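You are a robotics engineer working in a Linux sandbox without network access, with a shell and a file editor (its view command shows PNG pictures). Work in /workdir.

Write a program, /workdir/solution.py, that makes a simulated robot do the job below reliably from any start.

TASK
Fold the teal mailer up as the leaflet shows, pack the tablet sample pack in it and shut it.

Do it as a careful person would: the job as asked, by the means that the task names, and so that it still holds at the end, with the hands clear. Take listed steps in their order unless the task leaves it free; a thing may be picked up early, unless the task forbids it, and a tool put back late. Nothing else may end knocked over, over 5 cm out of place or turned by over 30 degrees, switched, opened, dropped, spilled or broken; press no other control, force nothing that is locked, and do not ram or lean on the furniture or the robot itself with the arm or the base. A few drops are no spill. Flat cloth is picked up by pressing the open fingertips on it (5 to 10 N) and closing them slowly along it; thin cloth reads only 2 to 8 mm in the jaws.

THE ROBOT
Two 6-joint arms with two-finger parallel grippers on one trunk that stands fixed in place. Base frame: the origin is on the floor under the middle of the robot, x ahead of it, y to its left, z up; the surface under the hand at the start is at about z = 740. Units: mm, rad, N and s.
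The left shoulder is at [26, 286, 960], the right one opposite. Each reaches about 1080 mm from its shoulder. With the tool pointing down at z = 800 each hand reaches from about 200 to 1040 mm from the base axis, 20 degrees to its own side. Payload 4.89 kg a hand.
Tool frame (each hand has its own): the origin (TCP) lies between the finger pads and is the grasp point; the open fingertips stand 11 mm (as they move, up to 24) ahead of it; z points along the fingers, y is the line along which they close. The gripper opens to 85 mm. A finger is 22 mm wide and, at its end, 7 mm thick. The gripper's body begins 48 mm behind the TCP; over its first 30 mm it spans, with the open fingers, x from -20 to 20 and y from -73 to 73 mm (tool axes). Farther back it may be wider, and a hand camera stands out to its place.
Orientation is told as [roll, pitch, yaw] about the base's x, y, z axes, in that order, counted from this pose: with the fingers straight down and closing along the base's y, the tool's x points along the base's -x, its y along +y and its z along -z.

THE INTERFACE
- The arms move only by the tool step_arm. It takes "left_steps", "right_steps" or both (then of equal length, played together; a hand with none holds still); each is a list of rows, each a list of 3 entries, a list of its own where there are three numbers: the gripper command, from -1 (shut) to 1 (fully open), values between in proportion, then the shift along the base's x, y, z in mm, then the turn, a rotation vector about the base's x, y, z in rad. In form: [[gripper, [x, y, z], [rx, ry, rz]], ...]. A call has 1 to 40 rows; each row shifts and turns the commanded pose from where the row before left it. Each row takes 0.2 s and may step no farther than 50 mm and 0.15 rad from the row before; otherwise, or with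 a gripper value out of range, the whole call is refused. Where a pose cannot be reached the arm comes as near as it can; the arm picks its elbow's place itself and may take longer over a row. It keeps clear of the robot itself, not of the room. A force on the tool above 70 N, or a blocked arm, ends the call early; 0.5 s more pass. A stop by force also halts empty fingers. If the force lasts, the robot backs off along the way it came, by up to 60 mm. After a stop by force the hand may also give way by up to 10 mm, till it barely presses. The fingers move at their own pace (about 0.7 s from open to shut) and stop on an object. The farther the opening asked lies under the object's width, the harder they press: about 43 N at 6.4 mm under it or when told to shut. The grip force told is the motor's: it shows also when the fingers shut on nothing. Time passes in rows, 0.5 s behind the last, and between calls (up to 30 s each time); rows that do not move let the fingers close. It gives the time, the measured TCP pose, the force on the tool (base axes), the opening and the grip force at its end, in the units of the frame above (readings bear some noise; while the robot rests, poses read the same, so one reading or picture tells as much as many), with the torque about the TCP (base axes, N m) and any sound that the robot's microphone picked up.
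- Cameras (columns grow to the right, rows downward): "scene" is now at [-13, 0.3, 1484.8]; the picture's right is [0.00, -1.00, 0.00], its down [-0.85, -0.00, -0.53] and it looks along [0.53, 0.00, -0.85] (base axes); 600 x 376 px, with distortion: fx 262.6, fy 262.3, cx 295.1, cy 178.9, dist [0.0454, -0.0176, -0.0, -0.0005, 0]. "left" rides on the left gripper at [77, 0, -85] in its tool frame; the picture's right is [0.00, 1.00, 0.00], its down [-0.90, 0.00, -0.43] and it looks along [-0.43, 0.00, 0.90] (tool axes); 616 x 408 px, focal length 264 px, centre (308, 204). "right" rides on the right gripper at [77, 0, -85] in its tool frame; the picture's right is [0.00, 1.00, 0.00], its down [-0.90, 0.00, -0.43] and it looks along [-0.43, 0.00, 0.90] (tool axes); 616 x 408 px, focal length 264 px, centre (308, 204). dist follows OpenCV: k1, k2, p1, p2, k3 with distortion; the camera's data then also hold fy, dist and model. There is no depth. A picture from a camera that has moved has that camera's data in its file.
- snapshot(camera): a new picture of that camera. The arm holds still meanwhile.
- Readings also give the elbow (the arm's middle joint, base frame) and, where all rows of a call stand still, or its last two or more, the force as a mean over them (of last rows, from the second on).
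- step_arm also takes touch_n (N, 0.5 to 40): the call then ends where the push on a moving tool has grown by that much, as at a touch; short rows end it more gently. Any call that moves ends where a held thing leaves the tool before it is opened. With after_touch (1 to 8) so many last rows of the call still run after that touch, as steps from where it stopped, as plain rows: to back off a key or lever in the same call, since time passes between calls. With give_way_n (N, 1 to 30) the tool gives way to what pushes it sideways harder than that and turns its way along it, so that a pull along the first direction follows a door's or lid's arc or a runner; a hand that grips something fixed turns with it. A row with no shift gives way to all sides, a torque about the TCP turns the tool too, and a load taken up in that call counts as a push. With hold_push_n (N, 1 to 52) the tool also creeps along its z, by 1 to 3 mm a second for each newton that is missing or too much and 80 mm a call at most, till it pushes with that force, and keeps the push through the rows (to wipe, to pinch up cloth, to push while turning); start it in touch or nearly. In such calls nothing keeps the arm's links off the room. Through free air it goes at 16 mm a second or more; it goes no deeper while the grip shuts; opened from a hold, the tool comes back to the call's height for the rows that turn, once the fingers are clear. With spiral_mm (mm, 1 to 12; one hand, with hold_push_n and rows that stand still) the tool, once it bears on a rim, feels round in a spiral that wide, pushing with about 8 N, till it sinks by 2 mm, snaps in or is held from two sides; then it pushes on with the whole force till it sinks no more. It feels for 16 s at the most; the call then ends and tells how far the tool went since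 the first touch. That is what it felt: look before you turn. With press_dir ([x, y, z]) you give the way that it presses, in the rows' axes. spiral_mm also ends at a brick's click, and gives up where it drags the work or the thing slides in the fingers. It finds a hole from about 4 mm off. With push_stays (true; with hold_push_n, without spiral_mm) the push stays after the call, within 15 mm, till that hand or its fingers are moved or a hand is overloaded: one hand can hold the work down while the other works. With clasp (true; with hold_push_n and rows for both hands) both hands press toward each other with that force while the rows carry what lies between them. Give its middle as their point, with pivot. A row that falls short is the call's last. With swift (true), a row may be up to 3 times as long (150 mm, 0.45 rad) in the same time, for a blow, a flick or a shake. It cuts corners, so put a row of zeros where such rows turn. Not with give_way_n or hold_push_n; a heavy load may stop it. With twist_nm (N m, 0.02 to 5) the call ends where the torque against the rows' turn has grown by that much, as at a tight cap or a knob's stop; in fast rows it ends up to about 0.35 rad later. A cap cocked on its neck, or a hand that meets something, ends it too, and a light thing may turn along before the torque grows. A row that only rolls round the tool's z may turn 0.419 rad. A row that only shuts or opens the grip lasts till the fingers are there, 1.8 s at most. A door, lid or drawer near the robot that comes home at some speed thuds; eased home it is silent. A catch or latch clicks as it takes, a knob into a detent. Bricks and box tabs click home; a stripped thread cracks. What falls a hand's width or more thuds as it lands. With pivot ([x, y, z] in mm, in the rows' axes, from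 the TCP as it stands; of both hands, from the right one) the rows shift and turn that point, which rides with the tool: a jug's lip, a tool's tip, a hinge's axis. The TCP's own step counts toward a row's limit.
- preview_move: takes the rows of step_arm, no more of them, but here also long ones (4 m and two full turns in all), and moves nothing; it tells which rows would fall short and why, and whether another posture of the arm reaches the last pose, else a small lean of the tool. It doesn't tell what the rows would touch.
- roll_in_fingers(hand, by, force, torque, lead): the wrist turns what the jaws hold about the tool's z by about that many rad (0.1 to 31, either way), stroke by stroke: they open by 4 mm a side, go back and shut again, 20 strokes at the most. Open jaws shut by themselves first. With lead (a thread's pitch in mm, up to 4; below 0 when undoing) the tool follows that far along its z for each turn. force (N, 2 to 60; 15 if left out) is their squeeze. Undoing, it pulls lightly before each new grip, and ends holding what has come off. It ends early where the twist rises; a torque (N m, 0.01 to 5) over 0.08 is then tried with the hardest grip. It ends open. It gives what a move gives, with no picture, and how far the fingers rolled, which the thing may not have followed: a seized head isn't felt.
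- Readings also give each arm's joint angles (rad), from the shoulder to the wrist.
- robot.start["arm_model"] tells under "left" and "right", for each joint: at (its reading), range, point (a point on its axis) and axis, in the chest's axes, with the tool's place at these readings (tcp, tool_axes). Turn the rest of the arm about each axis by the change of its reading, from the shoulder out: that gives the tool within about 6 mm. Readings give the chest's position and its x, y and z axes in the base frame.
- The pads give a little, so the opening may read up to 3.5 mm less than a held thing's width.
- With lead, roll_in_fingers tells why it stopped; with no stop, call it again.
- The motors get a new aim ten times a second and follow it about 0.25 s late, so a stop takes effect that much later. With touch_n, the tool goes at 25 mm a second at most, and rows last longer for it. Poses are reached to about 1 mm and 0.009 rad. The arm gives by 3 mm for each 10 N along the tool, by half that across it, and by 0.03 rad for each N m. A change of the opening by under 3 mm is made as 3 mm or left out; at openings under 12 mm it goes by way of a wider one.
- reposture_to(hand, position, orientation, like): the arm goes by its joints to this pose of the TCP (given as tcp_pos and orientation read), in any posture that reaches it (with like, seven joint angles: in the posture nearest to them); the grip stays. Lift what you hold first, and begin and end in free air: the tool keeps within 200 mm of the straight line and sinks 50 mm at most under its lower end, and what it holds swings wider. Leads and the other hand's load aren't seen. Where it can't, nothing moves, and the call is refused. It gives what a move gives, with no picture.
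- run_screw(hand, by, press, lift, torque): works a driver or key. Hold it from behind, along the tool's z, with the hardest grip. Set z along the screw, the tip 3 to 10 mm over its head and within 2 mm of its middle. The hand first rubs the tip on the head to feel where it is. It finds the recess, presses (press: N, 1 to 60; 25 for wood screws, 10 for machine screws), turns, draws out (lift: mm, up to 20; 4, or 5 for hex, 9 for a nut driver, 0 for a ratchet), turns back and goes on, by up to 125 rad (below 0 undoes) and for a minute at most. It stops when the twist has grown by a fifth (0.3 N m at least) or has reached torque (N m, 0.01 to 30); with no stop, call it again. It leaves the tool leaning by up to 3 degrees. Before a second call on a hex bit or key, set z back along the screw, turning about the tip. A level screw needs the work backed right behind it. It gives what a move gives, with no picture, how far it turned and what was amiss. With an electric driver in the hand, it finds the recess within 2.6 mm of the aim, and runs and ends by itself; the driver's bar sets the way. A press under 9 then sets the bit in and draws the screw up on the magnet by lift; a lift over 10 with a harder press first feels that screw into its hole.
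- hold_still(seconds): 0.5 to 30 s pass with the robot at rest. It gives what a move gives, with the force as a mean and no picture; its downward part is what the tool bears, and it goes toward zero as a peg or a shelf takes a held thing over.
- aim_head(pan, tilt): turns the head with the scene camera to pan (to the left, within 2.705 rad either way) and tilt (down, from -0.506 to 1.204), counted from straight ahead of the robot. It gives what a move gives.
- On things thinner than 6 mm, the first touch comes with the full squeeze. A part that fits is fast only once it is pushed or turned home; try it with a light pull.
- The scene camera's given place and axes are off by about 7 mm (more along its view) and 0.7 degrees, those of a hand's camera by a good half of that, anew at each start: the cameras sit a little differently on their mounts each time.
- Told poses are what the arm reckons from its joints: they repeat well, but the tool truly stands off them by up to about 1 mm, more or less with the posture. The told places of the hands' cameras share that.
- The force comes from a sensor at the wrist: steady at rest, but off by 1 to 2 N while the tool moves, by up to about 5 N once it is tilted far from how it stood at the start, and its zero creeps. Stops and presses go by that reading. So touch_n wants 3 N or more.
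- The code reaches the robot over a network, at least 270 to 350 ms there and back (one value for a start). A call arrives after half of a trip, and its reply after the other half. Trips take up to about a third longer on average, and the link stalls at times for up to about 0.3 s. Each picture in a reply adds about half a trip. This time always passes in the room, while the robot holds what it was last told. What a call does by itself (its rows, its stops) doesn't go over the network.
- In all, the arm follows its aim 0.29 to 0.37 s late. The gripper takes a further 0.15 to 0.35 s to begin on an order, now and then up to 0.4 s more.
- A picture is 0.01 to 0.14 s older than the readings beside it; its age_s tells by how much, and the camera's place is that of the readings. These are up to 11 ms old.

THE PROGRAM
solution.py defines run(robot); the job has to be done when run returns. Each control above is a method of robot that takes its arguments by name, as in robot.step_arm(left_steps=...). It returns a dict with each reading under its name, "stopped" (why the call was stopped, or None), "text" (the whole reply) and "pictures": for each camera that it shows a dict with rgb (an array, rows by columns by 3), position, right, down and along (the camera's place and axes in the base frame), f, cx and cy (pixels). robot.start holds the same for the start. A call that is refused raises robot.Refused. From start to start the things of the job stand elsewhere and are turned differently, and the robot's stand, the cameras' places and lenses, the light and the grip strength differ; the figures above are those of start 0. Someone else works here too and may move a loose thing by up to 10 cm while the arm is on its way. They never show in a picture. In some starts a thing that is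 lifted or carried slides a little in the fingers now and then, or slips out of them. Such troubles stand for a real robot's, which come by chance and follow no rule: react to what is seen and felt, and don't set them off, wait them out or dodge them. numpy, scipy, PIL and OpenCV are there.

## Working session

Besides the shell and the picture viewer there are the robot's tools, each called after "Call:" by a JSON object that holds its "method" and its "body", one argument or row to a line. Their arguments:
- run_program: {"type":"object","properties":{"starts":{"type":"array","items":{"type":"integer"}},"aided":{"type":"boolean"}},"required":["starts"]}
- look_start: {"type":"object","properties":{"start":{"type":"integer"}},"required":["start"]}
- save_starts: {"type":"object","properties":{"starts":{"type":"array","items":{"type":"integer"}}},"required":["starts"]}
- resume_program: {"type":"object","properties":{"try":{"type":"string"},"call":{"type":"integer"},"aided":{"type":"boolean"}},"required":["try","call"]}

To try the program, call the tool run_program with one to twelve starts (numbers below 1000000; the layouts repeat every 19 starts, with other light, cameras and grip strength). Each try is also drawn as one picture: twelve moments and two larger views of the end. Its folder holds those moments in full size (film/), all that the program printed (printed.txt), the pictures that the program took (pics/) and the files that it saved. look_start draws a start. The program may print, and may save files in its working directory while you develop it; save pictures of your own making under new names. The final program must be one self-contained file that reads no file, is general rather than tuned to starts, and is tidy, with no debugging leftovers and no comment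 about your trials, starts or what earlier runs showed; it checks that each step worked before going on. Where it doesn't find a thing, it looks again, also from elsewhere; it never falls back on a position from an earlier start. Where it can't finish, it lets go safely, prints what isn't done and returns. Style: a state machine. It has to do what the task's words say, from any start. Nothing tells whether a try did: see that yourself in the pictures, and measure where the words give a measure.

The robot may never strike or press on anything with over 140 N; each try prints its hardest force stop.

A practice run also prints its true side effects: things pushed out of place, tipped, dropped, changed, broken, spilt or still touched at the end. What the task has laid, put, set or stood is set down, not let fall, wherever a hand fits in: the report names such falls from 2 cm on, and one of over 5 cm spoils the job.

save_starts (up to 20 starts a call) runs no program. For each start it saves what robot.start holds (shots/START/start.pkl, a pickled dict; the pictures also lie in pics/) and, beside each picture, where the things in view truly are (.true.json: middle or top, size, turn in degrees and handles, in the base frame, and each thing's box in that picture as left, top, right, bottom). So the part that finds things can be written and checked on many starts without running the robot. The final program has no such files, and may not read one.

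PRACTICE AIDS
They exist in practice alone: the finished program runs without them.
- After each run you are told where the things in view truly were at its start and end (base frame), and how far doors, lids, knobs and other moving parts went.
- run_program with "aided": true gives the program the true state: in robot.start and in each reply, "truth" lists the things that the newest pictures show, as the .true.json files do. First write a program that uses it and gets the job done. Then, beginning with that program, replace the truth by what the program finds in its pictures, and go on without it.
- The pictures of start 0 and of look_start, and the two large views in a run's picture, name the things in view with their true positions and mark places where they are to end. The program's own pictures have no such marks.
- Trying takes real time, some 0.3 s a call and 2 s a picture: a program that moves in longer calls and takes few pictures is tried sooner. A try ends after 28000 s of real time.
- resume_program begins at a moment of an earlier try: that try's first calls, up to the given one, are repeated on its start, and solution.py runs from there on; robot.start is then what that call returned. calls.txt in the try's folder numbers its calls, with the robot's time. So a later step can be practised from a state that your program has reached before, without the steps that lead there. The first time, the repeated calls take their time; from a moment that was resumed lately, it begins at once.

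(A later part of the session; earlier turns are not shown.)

```bash
cd /workdir; cat parts/plan.py; cat parts/aid.py
```

```text
from vision import *

PLATFORM = 170.0                   # the robot's own stand ends here
MIDDLE = vec(0, 45, 0)             # of the flat blank
BLANK_PARTS = [[(-210, -57), (-141, -111), (141, -111), (210, -57), (210, 57), (141, 109), (-141, 109), (-210, 57)],
               [(-127, 109), (127, 109), (127, 200), (70, 268), (-70, 268), (-127, 200)]]
FRONT_ROOM = [(-100, -180), (100, -180), (100, 0), (-100, 0)]

# What a stage of the work needs, in the mailer's frame: the outline of all that moves, that of what moves as low as
# the pack, the points that must lie on the table, and where the left and the right wrist go.
Needs = namedtuple("Needs", "room low feet left right")
BACK_NEEDS = Needs(room=[(-306, -21), (-153, -102), (66, -115), (207, -51), (290, 100), (290, 220), (231, 292), (165, 315),
                         (-12, 320), (-75, 264), (-306, 21)],
                   low=[(-213, -51), (-51, -81), (207, -51), (198, 255), (-75, 264), (-132, 201), (-213, 51)],
                   feet=[(-205, -55), (-205, 55), (130, -55), (130, 60), (0, 220)],
                   left=[(-36, -56), (-230, 0), (-115, -70)], right=[(0, 375), (280, 220), (-20, 90)])
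SIDE_NEEDS = Needs(room=[(-405, 0), (-363, -90), (-243, -195), (243, -195), (363, -90), (405, 0), (369, 33), (252, 129),
                         (-180, 156), (-366, 156)],
                   low=[(-339, -12), (-243, -102), (243, -102), (339, 0), (228, 111), (-294, 123), (-339, 12)],
                   feet=[(-130, -55), (-130, 55), (130, -55), (130, 55)],
                   left=[(-310, -70), (-380, 130), (-36, -56), (0, 200)], right=[(310, -70), (380, 130), (36, -56)])
Place = namedtuple("Place", "frame needs score")


def mirrored(needs):
    room, low, feet, left, right = ([(-u, v) for u, v in points] for points in needs)
    return Needs(room, low, feet, right, left)


def border(corners, spacing=15):
    """Points all along a polygon that lies on the table."""
    corners = [(*corner, 0) for corner in corners]
    return np.array(between(corners + corners[:1], spacing))


def depth(mask):
    """The distance from each cell to the edge of a mask; negative outside it."""
    inside, outside = (cv2.distanceTransform(m.astype(np.uint8), cv2.DIST_L2, 5) for m in (mask, ~mask))
    return CELL * (inside - outside)


def disc(radius):
    return cv2.getStructuringElement(cv2.MORPH_ELLIPSE, (2 * int(radius / CELL) + 1,) * 2)


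def lookup(field, points):
    cells = np.clip(np.round(on_grid(points)).astype(int), 0, np.array(field.shape[::-1]) - 1)
    return field[cells[..., 1], cells[..., 0]]


def least(field, points, yaw):
    """For each cell, the least of a field over these points of a frame that stands on the cell."""
    cells = np.round((points @ turn(Z, yaw).T)[:, :2] / CELL).astype(int)
    half = np.abs(cells).max()
    kernel = np.zeros((2 * half + 1,) * 2, np.uint8)
    kernel[cells[:, 1] + half, cells[:, 0] + half] = 1
    return cv2.erode(field, kernel, borderType=cv2.BORDER_CONSTANT, borderValue=-1000)


def glide(first, last):
    """Frames from one to the other; the blank turns about its middle."""
    keys = [(*first.point(MIDDLE), 4 * first.yaw), (*last.point(MIDDLE), 4 * (first.yaw + wrap(last.yaw - first.yaw)))]
    keys[1] = keys[1][:3] + (keys[1][3] + 1e-6,)
    return [Frame(key[:3] - turn(Z, key[3] / 4) @ MIDDLE, key[3] / 4) for key in between(keys, 20)[1:]]


class Table:
    """A map of the table: support is the distance from its edge, room that from the things on it."""

    def __init__(self, sight, views):
        self.level, self.outline = sight.state[2], sight.model.points[sight.model.cut][::3]
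        solids = sight.model.faces(sight.state) + [pack_corners(sight.pack)]
        around = np.linalg.norm(GRID - sight.box.point(MIDDLE)[:2], axis=-1) < 220
        wood, brown = np.zeros((2, *around.shape), bool)
        for view in views:
            above = view.from_above(self.level)
            r, g, b = np.moveaxis(np.log(cv2.GaussianBlur(above, (0, 0), 0.7) + 5), -1, 0)
            tone = np.dstack([r - g, g - b, g])
            tone -= np.median(tone[around & is_wood(above)], 0)
            even = np.hypot(*np.gradient(cv2.GaussianBlur(tone[..., 2] + tone[..., 0], (0, 0), 1.5))) < 0.03
            wood |= even & ((tone > (-0.06, -0.12, -0.45)) & (tone < (0.09, 0.25, 0.3))).all(-1) & (tone[..., 0] + 0.15 * tone[..., 2] > -0.08)
            brown |= (tone[..., :2].sum(-1) > -0.2) & (np.abs(tone[..., 0] - 0.4 * tone[..., 1]) < 0.14) & (tone[..., 2] > -1.3)
        ours = cv2.dilate(views[0].shadow(solids, self.level), disc(15)) > 0
        _, parts = cv2.connectedComponents(cv2.morphologyEx(wood.astype(np.uint8), cv2.MORPH_OPEN, disc(10)), connectivity=4)
        top = np.isin(parts, parts[(depth(ours) > -30) & (parts > 0)])
        top = painted(top.shape, [np.argwhere(top)[:, ::-1]]) > 0
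        self.support = depth(top) + 2 * CELL
        things = ~brown & ~ours & (self.support > 12)
        things = cv2.morphologyEx(things.astype(np.uint8), cv2.MORPH_OPEN, np.ones((3, 3), np.uint8)) > 0
        self.room = depth(~things & (GRID[..., 0] > PLATFORM))
        right, left = (self.work_place(needs, Frame((420, -90, 0), -90)) for needs in (BACK_NEEDS, mirrored(BACK_NEEDS)))
        self.back_hand, self.back = ("left", left) if left.score > right.score + 10 else ("right", right)
        self.sides = self.work_place(SIDE_NEEDS, Frame(self.back.frame.point((0, 70, 0)), self.back.frame.yaw))

    def best(self, score, yaws):
        """The frame at which score(yaw), a map, is highest, and that score."""
        maps = np.array([score(yaw) for yaw in yaws])
        index, row, column = np.unravel_index(maps.argmax(), maps.shape)
        return Frame((*GRID[row, column], self.level), yaws[index]), maps.max()

    def work_place(self, needs, ideal):
        """The place nearest to an ideal frame where the mailer has room for a stage and both hands reach it."""
        def lack(values, wanted):
            return np.maximum(wanted - values, 0) ** 2

        def score(yaw):
            cost = lack(least(self.room, border(needs.room), yaw), 32) / 15
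            cost += lack(least(self.support, border(needs.feet), yaw), 17) / 40
            for hand, shoulder in SHOULDERS.items():
                for wrist in getattr(needs, hand):
                    reach = np.linalg.norm(GRID + (turn(Z, yaw) @ (*wrist, 0))[:2] - shoulder, axis=-1)
                    cost += (lack(reach, 320) + lack(-reach, -870)) / 20
            return -cost - 0.03 * np.linalg.norm(GRID - ideal.origin[:2], axis=-1) - 0.4 * abs(yaw - ideal.yaw)

        frame, value = self.best(score, np.arange(-135, -39, 5))
        return Place(frame, needs, value)

    def route(self, first, last):
        """Frames that slide the blank to an open spot, turn it there and slide it on."""
        def through(spot):
            a, b = (Frame(spot - f.axes @ MIDDLE, f.yaw) for f in (first, last))
            return glide(first, a) + glide(a, b) + glide(b, last)

        def cost(frames):
            room = lookup(self.room, np.array([f.point(self.outline) for f in frames])).min(1)
            support = lookup(self.support, np.array([f.origin for f in frames]))
            return (np.maximum(30 - room, 0) ** 2).sum() + (np.maximum(60 - support, 0) ** 2).sum() + 10 * len(frames)

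        offsets = steps(-105, 105, 15)
        return min((through(last.point(MIDDLE) + vec(x, y, 0)) for x in offsets for y in offsets), key=cost)

    def free_of(self, box):
        """The distance from all that the blank and the hands need on their way through the work."""
        needed = [f.point(border(corners)) for f in [box] + self.route(box, self.back.frame) for corners in BLANK_PARTS]
        needed += [f.point(border(BLANK_PARTS[0])) for f in glide(self.back.frame, self.sides.frame)]
        needed += [box.point(border(FRONT_ROOM))] + [place.frame.point(border(place.needs.low)) for place in (self.back, self.sides)]
        return depth(painted(GRID.shape, map(on_grid, needed)) == 0)

    def pack_margin(self, free, yaw):
        """A map of how much room a pack has to spare, with the hand that grips it."""
        pack = border([(-55, -26), (55, -26), (55, 26), (-55, 26)], 10)
        hand = border([(-90, -30), (-30, -65), (30, -65), (90, -30), (90, 30), (30, 65), (-30, 65), (-90, 30)])
        return np.min([least(free, pack, yaw), least(self.support, 0.6 * pack, yaw), least(self.room, hand, yaw)], 0)

    def pack_place(self, free, pack):
        """A spot near the pack, left of the work place, where it is out of the way."""
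        line = [lookup(self.room, pack.origin[:2] + share * (GRID - pack.origin[:2])) for share in steps(0, 1, 0.05)]
        detour = np.maximum(min(70, line[0].min()) - np.min(line, 0), 0) + 0.04 * np.linalg.norm(GRID - pack.origin[:2], axis=-1)
        detour += np.maximum(330 - np.linalg.norm(GRID - SHOULDERS["left"], axis=-1), 0)
        detour += np.maximum((GRID - self.sides.frame.origin[:2]) @ self.sides.frame.axes[:2, 0] + 180, 0)
        return self.best(lambda yaw: np.minimum(self.pack_margin(free, yaw), 25) - detour, pack.yaw + np.arange(-75, 91, 15))[0]
from job import *
import pickle,time,traceback
np.set_printoptions(precision=1,suppress=True,linewidth=200)
SH={'front':'F','back':'B','lid':'lid','tuck':'tuck'}
def short(n): return SH.get(n) or n[0].upper()+''.join(w[0] for w in n.split()[1:])
TN={'front':'front wall','back':'back wall','tuck':'tuck flap','lid':'lid'}
for h in HANDS:
    for a,b in(('front ear',)*2,('back ear',)*2,('wing','lid wing'),('outer','outer wall'),('top','wall top'),('inner','inner wall')): TN[h+' '+a]=h+' '+b
def note(*a):
    with open('log.txt','a') as f: print(*a,file=f)
class Spy:
    def __init__(s,robot): s.robot=robot; s.start=robot.start; s.Refused=robot.Refused; s.n=0; s.t=0; s.shots={}; s.T={t['name']:t for t in robot.start.get('truth',[])}
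    def __getattr__(s,name):
        def call(**k):
            try: r=getattr(s.robot,name)(**k)
            finally: s.n+=1
            s.t=r.get('t',s.t); new={t['name']:t for t in r.get('truth',[])}
            if name=='snapshot': s.shots[k['camera']]=s.n; s.T.update(new)
            else: s.T=new
            extra={a:b for a,b in r.items() if not a.startswith(('left','right','chest','head')) and a not in('t','text','pictures','truth','taken') and b}
            if extra: note('   #%d'%s.n,r.get('t'),str(extra)[:260])
            with open('texts.txt','a') as f: print('#%d'%s.n,name,r['text'][:1500],file=f)
            return r
        return call
    def angles(s): return {n:s.T['teal mailer '+v]['now'] for n,v in TN.items() if 'now' in s.T.get('teal mailer '+v,{})}
class DevSight(Sight):
    HELP=True
    def snap(s,cameras=CAMERAS):
        v=super().snap(cameras)
        for w in v: w.call=s.robot.shots[w.camera]
        return v
    def record(s,kind,views,**k):
        with open('looks.pkl','ab') as f: pickle.dump(dict(kind=kind,tag=s.tag,shots=[(v.camera,v.call) for v in views],state=s.state.copy(),fixed=list(s.fixed),mounts=s.mounts.copy(),weight=s.mount_weight,truth=dict(s.robot.T),**k),f)
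    def calibrate(s,views):
        s.record('calibrate',views); super().calibrate(views)
    def note(s,st,found,missing,tag):
        t=s.robot.T.get('teal mailer'); A=s.robot.angles()
        if t:
            bad=' '.join('%s %.0f/%.0f'%(short(n),a,A[n]) for n,a in zip(s.model.names[1:],st[4:]) if n in A and abs(a-A[n])>4)
            note('      see',tag,Frame(st[:3],st[3]).local(t['centre'])[:2],round(wrap(t['yaw']-st[3]),1),found,missing,bad)
        else: note('      see #%d'%s.robot.n,tag,st[:4],found,missing,' '.join('%s=%.0f'%(short(n),a) for n,a in zip(s.model.names[1:],st[4:]) if abs(a)>2))
    def look(s,cameras=CAMERAS,doubts=()):
        before=s.state.copy(); t0=time.process_time(); failed=None
        try: super().look(cameras,doubts)
        except Trouble as e: failed=e
        after,s.state=s.state,before; s.record('look',s.views,doubts=doubts,after=after.copy(),cpu=time.process_time()-t0); s.state=after
        t=s.robot.T.get('teal mailer')
        if t and s.HELP:
            if failed or not s.box.near(Frame((*t['centre'][:2],s.state[2]),t['yaw']),4,2.5):
                note('      HELPED pose',failed); s.state[[0,1,3]]=*t['centre'][:2],t['yaw']
            for n,a in s.robot.angles().items():
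                if abs(a-s.bend(n))>(8 if any(n in d[0] for d in doubts) else 25): note('      HELPED',n); s.expect({n:a})
        elif failed: raise failed
    def locate_pack(s):
        ok=super().locate_pack(); t=s.robot.T.get('tablet sample pack'); s.record('pack',s.views)
        note('      pack',ok,round(float(s.score),2),*((s.pack.local(t['centre']),round(wrap(2*(t['yaw']-s.pack.yaw))/2,1)) if t and ok else (s.pack.origin,round(s.pack.yaw)) if ok else ()))
        return ok
class Dev(Job):
    STOP=None
    def __init__(s,r): super().__init__(r); s.sight=DevSight(r); s.sight.tag=''
    def save(s,tag):
        g=s.sight; fr=lambda f: f and (f.origin,f.yaw)
        d=dict(state=tuple(tag[1:].split()),box=fr(s.box),work=fr(s.work),holder=s.holder,pose={h:tuple(p) for h,p in s.arms.pose.items()},table=s.table and {k:(fr(v.frame),tuple(v.needs),v.score) if isinstance(v,Place) else v for k,v in vars(s.table).items()},sight=dict(state=g.state,mounts=g.mounts,mount_weight=g.mount_weight,fixed=g.fixed),pack=fr(g.pack))
        pickle.dump(d,open('at%d.pkl'%s.robot.n,'wb'))
    def load(s,path,n):
        d=pickle.load(open(path,'rb')); fr=lambda f: f and Frame(*f); s.robot.n=n
        s.box,s.work,s.holder,s.sight.pack=fr(d['box']),fr(d['work']),d['holder'],fr(d['pack']); s.arms.pose={h:Pose(*p) for h,p in d['pose'].items()}
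        s.table=Table.__new__(Table); vars(s.table).update({k:Place(fr(v[0]),Needs(*v[1]),v[2]) if k in('back','sides') else v for k,v in d['table'].items()}); vars(s.sight).update(d['sight']); s.look(); return d['state']
    def log(s,tag):
        a=s.arms; r=s.robot; t=r.T.get('teal mailer')
        if tag[0]=='=': s.sight.tag=tag; s.save(tag); tag+=' #%d'%r.n
        if not s.box: return note(tag)
        note('%5.1f %-9s'%(r.t,tag),*['%s%s w%.0f'%(h[0],str(np.round(a.force(h)@s.box.axes).astype(int).tolist()).replace(' ',''),a.width(h)) for h in HANDS],*([np.round(s.box.local(t['centre'])).astype(int),round(wrap(t['yaw']-s.box.yaw)),round(t['tilt'])] if t else []),' '.join('%s=%.0f'%(short(k),v) for k,v in r.angles().items() if abs(v)>1.5))
        if s.STOP and tag.startswith(s.STOP) or r.t>s.LIMIT: raise KeyboardInterrupt
    LIMIT=900
RESUME=None
def run(robot):
    j=Dev(Spy(robot))
    try: j.run(*([j.load(*RESUME)] if RESUME else []))
    except KeyboardInterrupt: pass
    except Exception: note(traceback.format_exc()); raise
```

```bash
cd /workdir; cat parts/job.py; cat tmp/show.sh; cat sim/vdev.py; cat sim/many.sh
```

```text
from plan import *

TRIES = 5
SIDE_CREASES = ("outer", "top", "inner")
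LATCHED = (90, 86, 94)             # their bends in a finished side


class Job(Folds):
    """The state machine. Each state does one step, checks it and names the state that follows."""

    def __init__(self, robot):
        super().__init__(Arms(robot))
        self.robot, self.sight = robot, Sight(robot)
        self.table = self.work = self.holder = None

    def run(self, state=("survey",)):
        tries = Counter()
        while state != ("done",):
            tries[state] += 1
            if tries[state] > TRIES:
                return print("Not done: the step '%s' and all that follows it." % " ".join(state))
            try:
                self.log('=' + " ".join(state))
                state = getattr(self, state[0])(*state[1:])
            except (Trouble, self.robot.Refused) as trouble:
                print("Step '%s': %s." % (" ".join(state), trouble))
                self.log('TROUBLE %s' % trouble)
                self.let_go()
        print("The mailer is folded, packed and shut.")

    def look(self, cameras=CAMERAS, doubts=()):
        self.sight.box = self.box
        self.sight.look(cameras, doubts)
        self.box = self.sight.box

    def approach(self, ways):
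        """Brings hands near along ways(), and follows the mailer if it has been moved meanwhile."""
        for _ in range(TRIES):
            before, moves = self.box, ways()
            self.arms.move(moves)
            self.look(("scene", *moves))
            if self.box.near(before, 8, 4):
                return
        raise Trouble("the mailer does not lie still")

    def overhead(self, hand, camera=None):
        """A pose from which a hand's camera sees the whole blank."""
        out = -SIDE[hand] * Y
        above = Frame(self.box.point(MIDDLE), 0)
        return above.tips(170 * out - 30 * X + 300 * Z, leaning(out, 18), -X if camera is None else camera)

    def withdraw(self, hands=HANDS):
        """Takes hands off the mailer, to where they wait and watch."""
        if self.holder in hands:
            self.arms.move({self.holder: self.leave_front_wall(self.holder)})
            self.holder = None
        at_work = self.work and self.box.near(self.work, 250, 30) and self.sight.bend("front") > 60
        self.arms.move({hand: self.make_room(hand) if at_work else self.over(hand, self.overhead(hand), 150) for hand in hands})

    def let_go(self):
        """After a trouble: sets down and opens what is held, and lifts the hands straight off."""
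        try:
            for hand in HANDS:
                pose = self.arms.pose[hand]
                if pose.opening < self.arms.width(hand) - 6:
                    self.lower_load(hand)
                opening = min(OPEN, self.arms.width(hand) + 14) if self.arms.width(hand) > 1 else 0
                self.arms.move({hand: [shifted(self.arms.pose[hand], 0, opening=opening)] * 3})
            self.holder = None
            self.arms.move({hand: [shifted(pose, -20 * pose.axes[:, 2], SLOW), shifted(pose, 70 * Z - 40 * pose.axes[:, 2], STEADY)]
                            for hand, pose in self.arms.pose.items() if pose.tcp[2] < TABLE + 200} or {"left": []})
            if self.box:
                self.withdraw()
                self.look()
        except (Trouble, self.robot.Refused) as trouble:
            print("While letting go: %s." % trouble)

    def lower_load(self, hand):
        rows = [[2 * self.arms.pose[hand].opening / OPEN - 1, [0, 0, -4], [0, 0, 0]]] * 25
        self.arms.read(self.robot.step_arm(**{hand + "_steps": rows}, touch_n=6))
        self.arms.pose[hand] = self.arms.measured(hand)._replace(opening=self.arms.pose[hand].opening)

    def hold_front(self, hand):
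        """The hand takes the front wall, brings the mailer back to its place if need be, and pins it down."""
        if self.holder != hand:
            self.withdraw([other(hand)])
            self.approach(lambda: {hand: self.above_front_wall(hand)})
            self.take_front_wall(hand)
            self.holder = hand
        if not self.box.near(self.work, 20, 6):
            self.carry(hand, None, glide(self.box, self.work), escort=other(hand))
        self.arms.move({hand: [self.pin(hand)]})
        self.sight.expect({"front": 90})
        self.look()

    def hold_side(self, hand):
        """The hand holds the finished tray down by the top of its side."""
        if not self.box.near(self.work, 20, 6):
            self.hold_front(hand)
        self.withdraw()
        self.approach(lambda: {hand: self.hold_wall(hand, 0)[:-2]})
        self.arms.move({hand: self.hold_wall(hand)[-2:]})

    def handy(self, frames, middle):
        """The side of these frames, X or -X, for a hand's camera that keeps the wrist nearest to a yaw."""
        yaws = np.degrees(np.unwrap(np.radians([frame.yaw for frame in frames])))
        return X if abs(wrap(yaws.mean() - middle)) > 90 else -X

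    def find_pack(self):
        """Looks for the pack in the last pictures, then from high over its last place and over the mailer."""
        for lookout in (self.sight.pack or self.box, self.box, None):
            if self.sight.locate_pack():
                return self.sight.pack
            if lookout:
                self.arms.move({"left": self.over("left", Frame(lookout.origin, 0).tips(vec(-30, 60, 300), -Z, Y), 300)})
                self.sight.snap(("scene", "left"))
        raise Trouble("the pack is not in sight")

    def take_pack(self, place):
        """The left hand picks the pack up, to bring it to a place; gives the side of the hand's camera."""
        for _ in range(TRIES):
            pack = self.sight.pack
            camera = self.handy([pack, alike(place, pack)], -50)
            self.arms.move({"left": self.over("left", self.pack_grip(pack, camera, 80, 70), 110)})
            self.sight.snap(("scene", "left"))
            self.sight.pack = alike(self.find_pack(), pack)
            if self.sight.pack.near(pack, 12, 10):
                self.pick_pack("left", self.sight.pack, camera)
                return camera
        raise Trouble("the pack does not lie still")

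    def packed(self):
        """Whether the last pictures show the pack lying on the tray's floor."""
        for view in self.sight.views:
            pack = self.sight.find_pack(view, self.box.origin[2] + CARD, self.box.origin)
            if pack and np.all(np.abs(self.box.local(pack_corners(pack))[:, :2]) < (92, 62)):
                self.log('inside %s' % self.box.local(pack.origin).round())
                return True
        return False

    def lid_slope(self):
        return self.sight.bend("back") + self.sight.bend("lid") - 90

    def survey(self):
        """Finds the blank, the pack and the room on the table, and learns how the cameras sit."""
        self.arms.move({hand: [shifted(pose, Z * max(0.0, TABLE + 330 - pose.tcp[2]))] for hand, pose in self.arms.pose.items()})
        for pan in (None, 0.0, 0.5, -0.5):
            if pan is not None:
                self.arms.read(self.robot.aim_head(pan=pan, tilt=0.95))
            with suppress(Trouble):
                self.sight.calibrate(self.sight.snap(["scene"]))
                break
        else:
            raise Trouble("the blank is not in sight")
        self.box, views = self.sight.box, list(self.sight.views)
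        for cameras in ((Y, -Y), (-X, -X)):
            self.arms.move({hand: [self.overhead(hand, camera)] for hand, camera in zip(HANDS, cameras)})
            views += self.sight.snap()
        self.sight.calibrate(views)
        self.box = self.sight.box
        self.find_pack()
        self.table = Table(self.sight, [view for view in views if view.camera == "scene"])
        self.work = self.table.back.frame
        self.log('work %s %s' % (self.table.back_hand, [(p.frame.origin.round().tolist(), float(p.frame.yaw)) for p in (self.table.back, self.table.sides)]))
        return ("park_pack",)

    def park_pack(self):
        """Sets the pack aside if it lies where the blank or the hands have to go."""
        free = self.table.free_of(self.box)
        pack = self.find_pack()
        place = self.table.pack_place(free, pack)
        now, then = (lookup(self.table.pack_margin(free, p.yaw), p.origin) for p in (pack, place))
        self.log('margin %.0f %.0f %s' % (now, then, place.origin))
        if now >= min(5, then - 15):
            return ("front_wall",) if self.sight.bend("front") < 68 else ("turn_blank",)
        camera = self.take_pack(place)
        self.set_pack_down("left", alike(place, self.sight.pack), camera)
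        self.sight.pack = place
        self.withdraw()
        self.look()
        return ("park_pack",)

    def front_wall(self):
        hand = "right" if self.box.axes[1, 1] > 0 else "left"
        camera = self.handy([self.box], -2 * Arms.FREE_YAW[other(hand)])
        bend = self.sight.bend("front")

        def hover():
            poses = self.front_wall_start(hand, camera)[1:]
            return {h: self.over(h, shifted(pose, 65 * Z), 65) for h, pose in zip((hand, other(hand)), poses)}

        self.approach(hover)
        self.raise_front_wall(hand, camera, bend)
        self.withdraw()
        self.look(doubts=[(["front"], steps(0, 100, 5))])
        return ("park_pack",) if self.sight.bend("front") >= 68 else ("front_wall",)

    def turn_blank(self):
        """Slides the blank by its front wall to the work place."""
        route = self.table.route(self.box, self.work)
        camera = self.handy([self.box] + route, -45)
        self.arms.move({"right": self.over("right", shifted(self.overhead("right"), -120 * Y), 150)})
        self.approach(lambda: {"left": self.above_front_wall("left", camera)})
        self.take_front_wall("left", camera)
        self.carry("left", camera, self.table.route(self.box, self.work))
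        self.holder = "left"
        self.withdraw(HANDS if camera[0] > 0 else ["right"])
        self.look()
        return ("back_wall",) if self.box.near(self.work, 20, 6) else ("turn_blank",)

    def back_wall(self):
        self.hold_front(other(self.table.back_hand))
        self.holder = None
        self.raise_back_wall(self.table.back_hand)
        self.sight.expect({"back": 90, "left back ear": -20, "right back ear": -20})
        self.look(doubts=[(["back"], steps(0, 104, 4)), (["lid"], steps(-12, 24, 4)), (["front"], steps(72, 92, 4))]
                  + [([hand + " back ear"], steps(-40, 10, 5)) for hand in HANDS])
        if self.sight.bend("back") < 82:
            return ("back_wall",)
        self.work = self.table.sides.frame
        return ("ears", "right")

    def ears(self, hand):
        names = [hand + " back ear", hand + " front ear"]
        self.hold_front(other(hand))
        self.fold_ears(hand)
        self.sight.expect(dict.fromkeys(names, 87))
        self.look(doubts=[(["back"], steps(70, 98, 4))] + [([name], steps(-30, 110, 5)) for name in names])
        if min(map(self.sight.bend, names)) < 65:
            return ("ears", hand)
        return ("ears", "left") if hand == "right" else ("straighten",)

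    def straighten(self):
        self.hold_front("right")
        self.right_back_wall("left")
        self.withdraw(["left"])
        self.look(doubts=[(["back"], steps(74, 98, 3))])
        return ("side", "left") if self.sight.bend("back") >= 85 else ("straighten",)

    def side(self, hand):
        names = [hand + " " + name for name in SIDE_CREASES]
        self.hold_front(other(hand))
        heard = self.arms.clicks
        self.roll_side(hand)
        for along, force in ((0, 35), (12, 48), (-12, 48)):
            self.seat_side(hand, along, force)
            if self.arms.clicks >= heard + 2:
                break
        self.withdraw([hand])
        self.sight.expect({hand + " back ear": 90, hand + " front ear": 90})
        self.look(doubts=[(names, [(0, 0, 0), (25, 5, 5), (50, 25, 10), (50, 45, 45), (55, 60, 65), LATCHED])])
        if self.arms.clicks < heard + 2 or self.sight.bend(names[0]) < 84:
            return ("side", hand)
        self.sight.fix(dict(zip(names, LATCHED), **{hand + " back ear": 90, hand + " front ear": 90}))
        if hand == "left":
            return ("side", "right")
        self.sight.fix({"front": 90, "back": 90})
        return ("pack",)

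    def pack(self):
        if self.packed():
            return ("wing", "left")
        self.hold_side("right")
        self.sight.locate_pack()
        self.take_pack(self.box)
        self.put_pack_in("left")
        self.withdraw()
        self.look()
        return ("pack",)

    def wing(self, hand):
        self.hold_front(other(hand))
        self.fold_wing(hand, self.lid_slope())
        self.look(doubts=[([hand + " wing"], steps(0, 130, 5)), (["lid"], steps(-12, 12, 4))])
        if self.sight.bend(hand + " wing") < 80:
            return ("wing", hand)
        return ("wing", "right") if hand == "left" else ("tuck",)

    def tuck(self):
        self.hold_side("right")
        self.fold_tuck("left", self.lid_slope())
        self.look(doubts=[(["tuck"], steps(0, 70, 5)), (["lid"], steps(-16, 12, 4))])
        return ("shut",) if self.sight.bend("tuck") > 25 else ("tuck",)

    def shut(self):
        self.shut_lid("left", self.lid_slope())
        self.withdraw()
        self.arms.wait(3)
        self.sight.expect({"tuck": 88})
        self.look(doubts=[(["lid"], steps(0, 92, 4))])
        return ("done",) if self.lid_slope() > 85 else ("shut",)


def run(robot):
    Job(robot).run()
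#!/bin/bash
# show.sh run start from to [width]
sed -n "/${3:-.}/,/${4:-ZZZ}/p" /workdir/runs/$1_start$2/log.txt | sed -E 's/,? ?"(left|right) joints allow[^]]*\]//g; s/,? ?"(left|right) joints allow.*//' | grep -v '{}$' | sed -E "s/  +/ /g; s/\[ /[/g; s/'//g; s/; the commanded pose is now the measured one//" | cut -c1-${5:-170}
import sys,pickle,time; sys.path[:0]=['/workdir/parts']
from vision import *
np.set_printoptions(precision=1,suppress=True,linewidth=200)
M=Model(); CAMS=('left','right','scene')
TN={'front':'front wall','back':'back wall','tuck':'tuck flap','lid':'lid'}
for h in HANDS:
    for a,b in(('front ear',)*2,('back ear',)*2,('wing','lid wing'),('outer','outer wall'),('top','wall top'),('inner','inner wall')): TN[h+' '+a]=h+' '+b
def rd(f): return pickle.load(open('/workdir/runs/'+f+'.pkl','rb'))
def true_state(*rs):
    T={t['name']:t for r in rs for t in r['truth']}; m=T['teal mailer']
    return vec(*m['centre'][:2],740,m['yaw'],*[T.get('teal mailer '+TN[n],{}).get('now',np.nan) for n in M.names[1:]])
def views(rs,mounts): return [View(c,p,mounts[CAMS.index(c)]) for r in rs for c,p in r['pictures'].items()]
W0=np.diag(vec(4,4,4,.4,.4,.4,4,4,4,.4,.4,.4,7,7,10,.7,.7,.7)**-2)
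def draw(st,v,k=2,reach=2):
    im=cv2.resize(v.rgb[:,:,::-1].astype('u1'),None,fx=k,fy=k,interpolation=cv2.INTER_CUBIC); e=match_edges(M,st,v,reach); P=v.project(M.edge_points(st)[e.index])
    for p,t,f,m in zip(P,e.target,e.found,e.missing):
        cv2.circle(im,tuple(((p+.5)*k).astype(int).tolist()),2,(0,255,255) if f else (0,0,255) if m else (255,0,255),-1)
    return im
def mosaic(ims,n=2,name='/workdir/tmp/a.png'):
    H=max(i.shape[0] for i in ims); W=max(i.shape[1] for i in ims); ims=[np.pad(i,((0,H-i.shape[0]),(0,W-i.shape[1]),(0,0))) for i in ims]; ims+=[ims[0]*0]*(-len(ims)%n)
    cv2.imwrite(name,np.vstack([np.hstack(ims[i:i+n]) for i in range(0,len(ims),n)]))
#!/bin/bash
# many.sh "listA" "listB" stop
cd /workdir/sim; export OMP_NUM_THREADS=1 OPENBLAS_NUM_THREADS=1
python world.py "$1" 0 "${@:3}" > ../tmp/m_a.txt 2>&1 & python world.py "$2" 0 "${@:3}" > ../tmp/m_b.txt 2>&1; wait
cat ../tmp/m_a.txt ../tmp/m_b.txt | grep -v "see \|=park_pack$\|=front_wall$\|=turn_blank$" | sed -E 's/(tuck flap|[lr] lid wing|lid) \| OBS leaflet [-0-9.]+;? ?//g' | grep -v '! *$' | cut -c1-200
```

```bash
cd /workdir; for s in 0 1 9 12; do echo "== $s"; tmp/show.sh 028 $s "=tuck" ZZZ 190 | head -32; done
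```

```text
== 0
491.0 =tuck #204 l[-2,0,15] w3 r[1,0,2] w0 [0 -1 3] 1 0 F=90 B=89 Lfe=90 Lbe=90 Lw=96 Lo=90 Lt=92 Li=87 Rfe=90 Ro=90 Rt=93 Ri=86
 see 2 [0.1 -1.3] 0.8 312 56 Lt 86/92 Rw 120/94 Rt 86/93 Ri 94/87
 HELPED right wing
517.6 forked l[0,0,-1] w6 r[3,-2,21] w0 [0 -1 2] 1 0 F=90 B=89 Lfe=90 Lw=96 Lt=92 Li=87 Rfe=90 Rw=94 Ro=90 Rt=93 Ri=87
521.4 tuck over l[0,-2,6] w3 r[2,1,20] w0 [0 1 2] 0 0 F=90 B=85 tuck=84 lid=-18 Lw=96 Lo=90 Lt=92 Li=87 Rfe=90 Rw=94 Ro=90 Rt=93 Ri=87
525.0 tuck l[-1,0,-1] w40 r[1,1,19] w0 [-1 0 2] 1 0 F=90 B=89 tuck=42 lid=-5 Lfe=90 Lw=96 Lt=92 Li=87 Rfe=90 Rw=94 Ro=90 Rt=93 Ri=87
 see 2 [0.9 -1.6] 0.8 286 87 tuck 30/42 Lt 86/92 Li 94/87 Rt 86/93 Ri 94/87
 HELPED tuck
525.0 =shut #216 l[-1,0,-1] w40 r[1,1,19] w0 [1 -2 2] 1 0 F=90 B=89 tuck=42 lid=-5 Lfe=90 Lw=96 Lo=90 Lt=92 Li=87 Rfe=90 Rw=94 Ro=90 Rt=93 Ri=87
536.9 cornered l[0,0,5] w30 r[2,1,19] w0 [1 -2 2] 1 0 F=90 B=91 tuck=111 lid=5 Lw=96 Lo=90 Lt=92 Li=87 Rfe=90 Rw=94 Ro=90 Rt=93 Ri=87
540.1 entered l[2,0,1] w31 r[2,2,19] w0 [1 -2 2] 1 0 F=90 B=91 tuck=115 lid=68 Lw=96 Lo=90 Lt=92 Li=87 Rfe=90 Rw=94 Ro=90 Rt=93 Ri=87
543.8 down l[0,0,2] w32 r[2,1,18] w0 [1 -2 2] 1 0 F=89 B=91 tuck=89 lid=90 Lw=96 Lo=90 Lt=92 Li=87 Rfe=90 Rw=94 Ro=90 Rt=93 Ri=87
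551.6 shut l[0,0,-1] w32 r[3,1,19] w0 [1 -2 2] 1 0 F=89 B=91 tuck=89 lid=90 Lw=96 Lo=90 Lt=92 Li=87 Rfe=90 Rw=94 Ro=90 Rt=93 Ri=87
 see 1 [-0.1 -0.9] 0.7 629 57 lid 84/90 Lt 86/92 Li 94/87 Rt 86/93 Ri 94/87
== 1
494.7 =tuck #199 l[-1,0,19] w3 r[1,1,0] w0 [-1 -1 3] 0 0 F=90 B=89 Lfe=90 Lbe=90 Lw=94 Lo=90 Lt=93 Li=86 Rfe=90 Ro=90 Rt=93 Ri=86
 see 1 [-0.9 -1.6] 0.8 306 13 Lt 86/93 Rw 114/96 Rt 86/93 Ri 94/86
520.5 forked l[0,0,1] w5 r[1,-2,21] w0 [-1 -2 2] 1 0 F=90 B=89 Lfe=90 Lw=94 Lt=93 Li=86 Rfe=90 Rw=96 Ro=90 Rt=93 Ri=86
525.1 tuck over l[1,-1,6] w3 r[2,0,20] w0 [-1 -1 2] 0 0 F=90 B=85 tuck=82 lid=-16 Lw=94 Lo=90 Lt=93 Li=86 Rfe=90 Rw=96 Ro=90 Rt=93 Ri=86
528.8 tuck l[1,2,0] w40 r[2,2,20] w0 [-2 -2 2] 1 0 F=90 B=89 tuck=40 lid=-5 Lfe=90 Lw=94 Lt=93 Li=86 Rfe=90 Rw=96 Ro=90 Rt=93 Ri=86
 see 2 [0.1 -2. ] 0.4 323 44 tuck 31/40 Lt 86/93 Li 94/86 Rw 113/96 Rt 86/93 Ri 94/86
 HELPED tuck
528.8 =shut #211 l[1,2,0] w40 r[2,2,20] w0 [0 -2 2] 0 0 F=90 B=89 tuck=40 lid=-5 Lfe=90 Lw=94 Lo=90 Lt=93 Li=86 Rfe=90 Rw=96 Ro=90 Rt=93 Ri=86
540.5 cornered l[-1,3,5] w50 r[2,2,19] w0 [0 -2 2] 0 0 F=90 B=91 tuck=32 lid=-2 Lw=94 Lo=90 Lt=93 Li=87 Rfe=90 Rw=96 Ro=90 Rt=93 Ri=86
543.7 entered l[1,-3,7] w49 r[1,2,18] w0 [0 -2 2] 0 0 F=90 B=90 tuck=29 lid=65 Lw=94 Lo=90 Lt=93 Li=87 Rfe=90 Rw=96 Ro=90 Rt=93 Ri=86
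 #214 547.1 {stopped: stopped in row 8 (left hand): the held thing left the tool, stopped in row 8 (left hand): the held thing left the tool; the commanded
549.5 down l[3,-2,5] w34 r[1,3,22] w0 [-1 2 2] -2 0 F=90 B=90 tuck=-86 lid=92 Lw=94 Lo=90 Lt=92 Li=87 Rfe=90 Rw=96 Ro=90 Rt=93 Ri=86
557.4 shut l[0,0,0] w33 r[2,2,23] w0 [-1 2 2] -2 0 F=90 B=90 tuck=-49 lid=55 Lw=94 Lo=90 Lt=92 Li=87 Rfe=90 Rw=96 Ro=90 Rt=93 Ri=86
 see 2 [-23.5 76.2] 38.3 30 604 lid -1/48 tuck 88/-72 Lt 86/92 Li 94/87 Rw 113/96 Rt 86/93 Ri 94/87
 HELPED pose the mailer does not show as expected
 HELPED tuck
 HELPED lid
565.1 =shut #222 l[1,-1,3] w3 r[0,-1,0] w0 [0 0 4] 0 1 F=90 B=90 tuck=-72 lid=48 Lw=94 Lo=90 Lt=92 Li=87 Rfe=90 Rw=96 Ro=90 Rt=93 Ri=87
576.2 cornered l[0,0,0] w30 r[0,-1,0] w0 [-2 -2 2] 1 0 F=90 B=90 tuck=-45 lid=58 Lw=94 Lo=90 Lt=92 Li=87 Rw=96 Ro=90 Rt=93 Ri=87
578.0 entered l[0,-1,1] w30 r[0,-1,0] w0 [-2 -2 2] 1 0 F=90 B=90 tuck=-44 lid=72 Lw=94 Lo=90 Lt=92 Li=87 Rw=96 Ro=90 Rt=93 Ri=87
581.9 down l[0,-1,6] w33 r[0,-1,0] w0 [-1 -1 2] 0 0 F=90 B=91 tuck=-94 lid=92 Lw=94 Lo=90 Lt=92 Li=87 Rw=96 Ro=90 Rt=93 Ri=87
589.7 shut l[1,0,0] w32 r[0,-1,0] w0 [-1 5 2] 0 0 F=89 B=91 tuck=-54 lid=56 Lw=94 Lo=90 Lt=92 Li=87 Rw=96 Ro=90 Rt=93 Ri=87
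 see 2 [13.3 55.9] -48.0 58 569 lid 40/21 tuck 87/-48 Lt 86/92 Li 94/87 Rw 113/96 Rt 86/93 Ri 94/87
 HELPED pose the mailer does not show as expected
 HELPED tuck
 HELPED lid
596.3 =shut #232 l[1,0,-1] w3 r[1,-1,1] w0 [0 0 102] 0 10 F=90 B=90 tuck=-48 lid=21 Lw=94 Lo=90 Lt=92 Li=87 Rw=96 Ro=90 Rt=93 Ri=87
 #233 605.3 {, heard: thud}
605.3 cornered l[1,0,0] w30 r[1,-1,0] w0 [-1 2 -738] -1 0 
607.7 entered l[0,-1,0] w30 r[1,-1,0] w0 [-1 2 -738] -1 0 
611.5 down l[1,0,1] w33 r[1,-1,0] w0 [-1 2 -738] -1 0 
619.4 shut l[1,0,0] w33 r[1,-1,1] w0 [-1 2 -738] -1 0 
== 9
495.5 =tuck #199 l[-2,1,16] w3 r[0,-1,-1] w0 [1 -1 4] 0 0 F=90 B=89 Lfe=90 Lbe=90 Lw=95 Lo=90 Lt=93 Li=86 Rfe=90 Rw=96 Ro=90 Rt=93 Ri=87
 see 1 [-0.3 -1.9] 0.6 294 16 Lt 86/93 Rt 86/93 Ri 94/87
521.2 forked l[0,0,-1] w6 r[3,-4,21] w0 [0 -2 3] 1 0 F=90 B=89 Lfe=90 Lw=95 Lt=93 Li=86 Rfe=90 Rw=96 Ro=90 Rt=93 Ri=87
525.0 tuck over l[2,1,7] w6 r[2,-2,20] w0 [0 -1 3] 1 0 F=90 B=85 tuck=78 lid=-17 Lw=95 Lo=90 Lt=93 Li=86 Rfe=90 Rw=96 Ro=90 Rt=93 Ri=87
528.6 tuck l[0,2,-1] w40 r[1,-1,19] w0 [-2 -2 3] 2 0 F=90 B=89 tuck=38 lid=-4 Lfe=90 Lw=95 Lt=93 Li=86 Rfe=90 Rw=96 Ro=90 Rt=93 Ri=87
 see 2 [0.7 -1.3] 0.1 331 46 Lt 86/93 Li 94/86 Rw 101/96 Rt 86/93 Ri 94/87
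528.6 =shut #211 l[0,2,-1] w40 r[1,-1,19] w0 [1 -1 3] 0 0 F=90 B=89 tuck=38 lid=-4 Lfe=90 Lw=95 Lo=90 Lt=93 Li=86 Rfe=90 Rw=96 Ro=90 Rt=93 Ri=87
539.9 cornered l[-1,1,-1] w30 r[2,-1,19] w0 [1 -2 3] 0 0 F=90 B=91 tuck=39 lid=16 Lw=95 Lo=90 Lt=93 Li=86 Rfe=90 Rw=96 Ro=90 Rt=93 Ri=87
543.3 entered l[0,3,1] w30 r[1,-1,19] w0 [1 -2 3] 0 0 F=90 B=91 tuck=39 lid=85 Lw=95 Lo=90 Lt=93 Li=86 Rfe=90 Rw=96 Ro=90 Rt=93 Ri=87
547.1 down l[-1,1,8] w34 r[2,-1,19] w0 [1 -2 3] 0 0 F=90 B=91 tuck=33 lid=87 Lw=95 Lo=90 Lt=93 Li=86 Rfe=90 Rw=96 Ro=90 Rt=93 Ri=87
555.0 shut l[-1,-1,-1] w33 r[2,-1,18] w0 [1 -2 3] 0 0 F=90 B=91 tuck=32 lid=53 Lw=95 Lo=90 Lt=93 Li=86 Rfe=90 Rw=96 Ro=90 Rt=93 Ri=87
 see 2 [0.1 -1.1] -0.1 609 88 tuck 81/32 Lt 86/93 Li 94/86 Rw 101/96 Rt 86/93 Ri 94/87
 HELPED tuck
562.7 =shut #221 l[-1,0,0] w0 r[0,0,0] w0 [0 -1 3] 0 0 F=90 B=91 tuck=32 lid=53 Lw=95 Lo=90 Lt=93 Li=86 Rfe=90 Rw=96 Ro=90 Rt=93 Ri=87
574.9 cornered l[0,2,0] w30 r[0,0,0] w0 [-1 13 3] 0 0 F=90 B=91 tuck=36 lid=76 Lw=95 Lo=90 Lt=93 Li=86 Rw=96 Ro=90 Rt=93
576.5 entered l[0,2,0] w30 r[0,0,0] w0 [-1 14 3] 0 0 F=90 B=91 tuck=36 lid=84 Lw=95 Lo=90 Lt=93 Li=86 Rw=96 Ro=90 Rt=93
580.3 down l[-1,2,10] w34 r[0,0,0] w0 [-1 15 3] 0 0 F=90 B=91 tuck=30 lid=87 Lw=95 Lo=90 Lt=93 Li=86 Rw=96 Ro=90 Rt=93
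588.2 shut l[-1,-1,0] w32 r[0,0,-1] w0 [0 14 3] 0 0 F=91 B=91 tuck=30 lid=54 Lw=95 Lo=90 Lt=93 Li=86 Rw=96 Ro=90 Rt=93
 see 1 [0.3 -1.5] 0.1 671 47 tuck 66/30 Lt 86/93 Li 94/86 Rw 101/96 Rt 86/93
 HELPED tuck
595.7 =shut #231 l[0,0,0] w0 r[0,0,1] w0 [0 -2 3] 0 0 F=91 B=91 tuck=30 lid=54 Lw=95 Lo=90 Lt=93 Li=86 Rw=96 Ro=90 Rt=93
606.1 cornered l[0,2,1] w30 r[1,-1,1] w0 [1 13 3] 0 0 F=91 B=91 tuck=35 lid=77 Lw=95 Lo=90 Lt=93 Li=86 Rw=96 Ro=90 Rt=93
607.7 entered l[0,2,1] w30 r[1,-1,1] w0 [0 14 3] 0 0 F=91 B=91 tuck=35 lid=83 Lw=95 Lo=90 Lt=93 Li=86 Rw=96 Ro=90 Rt=93
611.5 down l[-2,3,12] w34 r[1,-1,1] w0 [0 15 4] 0 0 F=91 B=91 tuck=30 lid=87 Lw=95 Lo=90 Lt=93 Li=86 Rw=96 Ro=90 Rt=93
619.4 shut l[0,0,-1] w33 r[1,-1,1] w0 [0 15 3] 0 0 F=91 B=91 tuck=30 lid=54 Lw=95 Lo=90 Lt=93 Li=86 Rw=96 Ro=90 Rt=93
 see 1 [-0.3 -1.1] 0.4 663 45 tuck 66/30 Lt 86/93 Li 94/86 Rw 101/96 Rt 86/93
 HELPED tuck
626.9 =shut #241 l[0,1,0] w0 r[1,0,0] w0 [0 -1 3] 0 0 F=91 B=91 tuck=30 lid=54 Lw=95 Lo=90 Lt=93 Li=86 Rw=96 Ro=90 Rt=93
== 12
543.2 =tuck #228 l[-5,0,15] w3 r[0,0,0] w0 [1 0 2] 0 0 F=90 B=89 Lfe=90 Lbe=90 Lw=96 Lo=90 Lt=93 Li=87 Rfe=90 Ro=90 Rt=92 Ri=87
 see 1 [0.3 -1.6] 0.1 296 7 Lw 118/96 Lt 86/93 Rt 86/92 Ri 94/87
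568.9 forked l[0,1,0] w7 r[3,-5,24] w0 [0 -2 1] 0 0 F=90 B=89 Lfe=90 Lw=96 Lt=93 Li=87 Rfe=90 Rw=96 Ro=90 Rt=92 Ri=87
572.7 tuck over l[1,-4,4] w6 r[2,-2,24] w0 [0 -1 1] -1 0 F=90 B=85 tuck=77 lid=-16 Lw=96 Lo=90 Lt=93 Li=87 Rfe=90 Rw=96 Ro=90 Rt=92 Ri=87
576.3 tuck l[1,-1,-1] w40 r[0,0,22] w0 [-2 -3 1] 1 0 F=90 B=89 tuck=37 lid=-4 Lfe=90 Lw=96 Lt=93 Li=87 Rfe=90 Rw=96 Ro=90 Rt=92 Ri=87
 see 2 [0.2 -1.6] -0.3 294 58 tuck 32/37 Lw 118/96 Lt 86/93 Li 94/87 Rw 101/96 Rt 86/92 Ri 94/87
576.3 =shut #240 l[1,-1,-1] w40 r[0,0,22] w0 [0 -2 1] 0 0 F=90 B=89 tuck=37 lid=-4 Lfe=90 Lw=96 Lo=90 Lt=93 Li=87 Rfe=90 Rw=96 Ro=90 Rt=92 Ri=87
588.7 cornered l[-1,8,9] w55 r[1,0,22] w0 [0 -2 1] 0 0 F=90 B=91 tuck=84 lid=-10 Lw=96 Lo=90 Lt=92 Li=87 Rfe=90 Rw=96 Ro=90 Rt=92 Ri=87
592.0 entered l[-2,-8,13] w54 r[1,1,21] w0 [0 -2 1] 0 0 F=90 B=88 tuck=85 lid=60 Lw=96 Lo=90 Lt=92 Li=87 Rfe=90 Rw=96 Ro=90 Rt=92 Ri=87
 #243 595.3 {stopped: stopped in row 12 (left hand): the held thing left the tool, stopped in row 12 (left hand): the held thing left the tool; the command
598.2 down l[-9,-13,23] w37 r[4,10,20] w0 [9 32 1] -9 0 F=90 B=89 tuck=-26 lid=92 Lw=96 Lo=90 Lt=92 Li=87 Rfe=90 Rw=96 Ro=90 Rt=91 Ri=88
 #246 605.7 {stopped: stopped in row 7 (left hand): the held thing left the tool, stopped in row 7 (left hand): the held thing left the tool; the commanded
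607.5 shut l[0,1,0] w33 r[3,8,21] w0 [9 33 2] -9 0 F=89 B=90 tuck=-3 lid=57 Lw=96 Lo=90 Lt=92 Li=87 Rfe=90 Rw=96 Ro=90 Rt=91 Ri=88
 see 2 [0. -0.8] 0.1 603 124 lid 49/56 tuck 86/-1 Lw 118/96 Lt 86/92 Li 94/87 Rw 102/96 Rt 86/91 Ri 94/88
 HELPED tuck
615.3 =shut #252 l[-1,0,0] w0 r[0,0,0] w0 [0 -1 1] 0 0 F=89 B=90 lid=56 Lw=96 Lo=90 Lt=92 Li=87 Rfe=90 Rw=96 Ro=90 Rt=91 Ri=88
627.1 cornered l[0,0,0] w30 r[0,-1,0] w0 [0 -1 1] 0 0 F=89 B=91 lid=75 Lw=96 Lo=90 Lt=92 Li=87 Rw=96 Ro=90 Rt=91 Ri=88
```

```bash
cd /workdir; ls runs/028_start1 runs/028_start1/film; ls runs/028_start1/pics | tail -30; ls runs | tail -12
```

```text
runs/028_start1:
at0.pkl
at10.pkl
at102.pkl
at112.pkl
at129.pkl
at152.pkl
at168.pkl
at183.pkl
at199.pkl
at20.pkl
at211.pkl
at222.pkl
at232.pkl
at242.pkl
at38.pkl
at48.pkl
at66.pkl
at84.pkl
calls.txt
film
film.png
log.txt
looks.pkl
pics
printed.txt
solution.py
texts.txt

runs/028_start1/film:
00_0s.png
01_39s.png
02_74s.png
03_126s.png
04_184s.png
05_260s.png
06_324s.png
07_381s.png
08_431s.png
09_495s.png
10_565s.png
11_628s.png
228_right.json
228_right.png
232_scene.json
232_scene.png
233_right.json
233_right.png
238_scene.json
238_scene.png
239_left.json
239_left.png
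240_right.json
240_right.png
250_scene.json
250_scene.png
251_left.json
251_left.png
252_right.json
252_right.png
261_scene.json
261_scene.png
262_left.json
262_left.png
263_right.json
263_right.png
271_scene.json
271_scene.png
272_left.json
272_left.png
273_right.json
273_right.png
024_start0
024_start19
024_start38
024_start57
025_start0
026_start0
028_start0
028_start1
028_start10
028_start12
028_start4
028_start9
```

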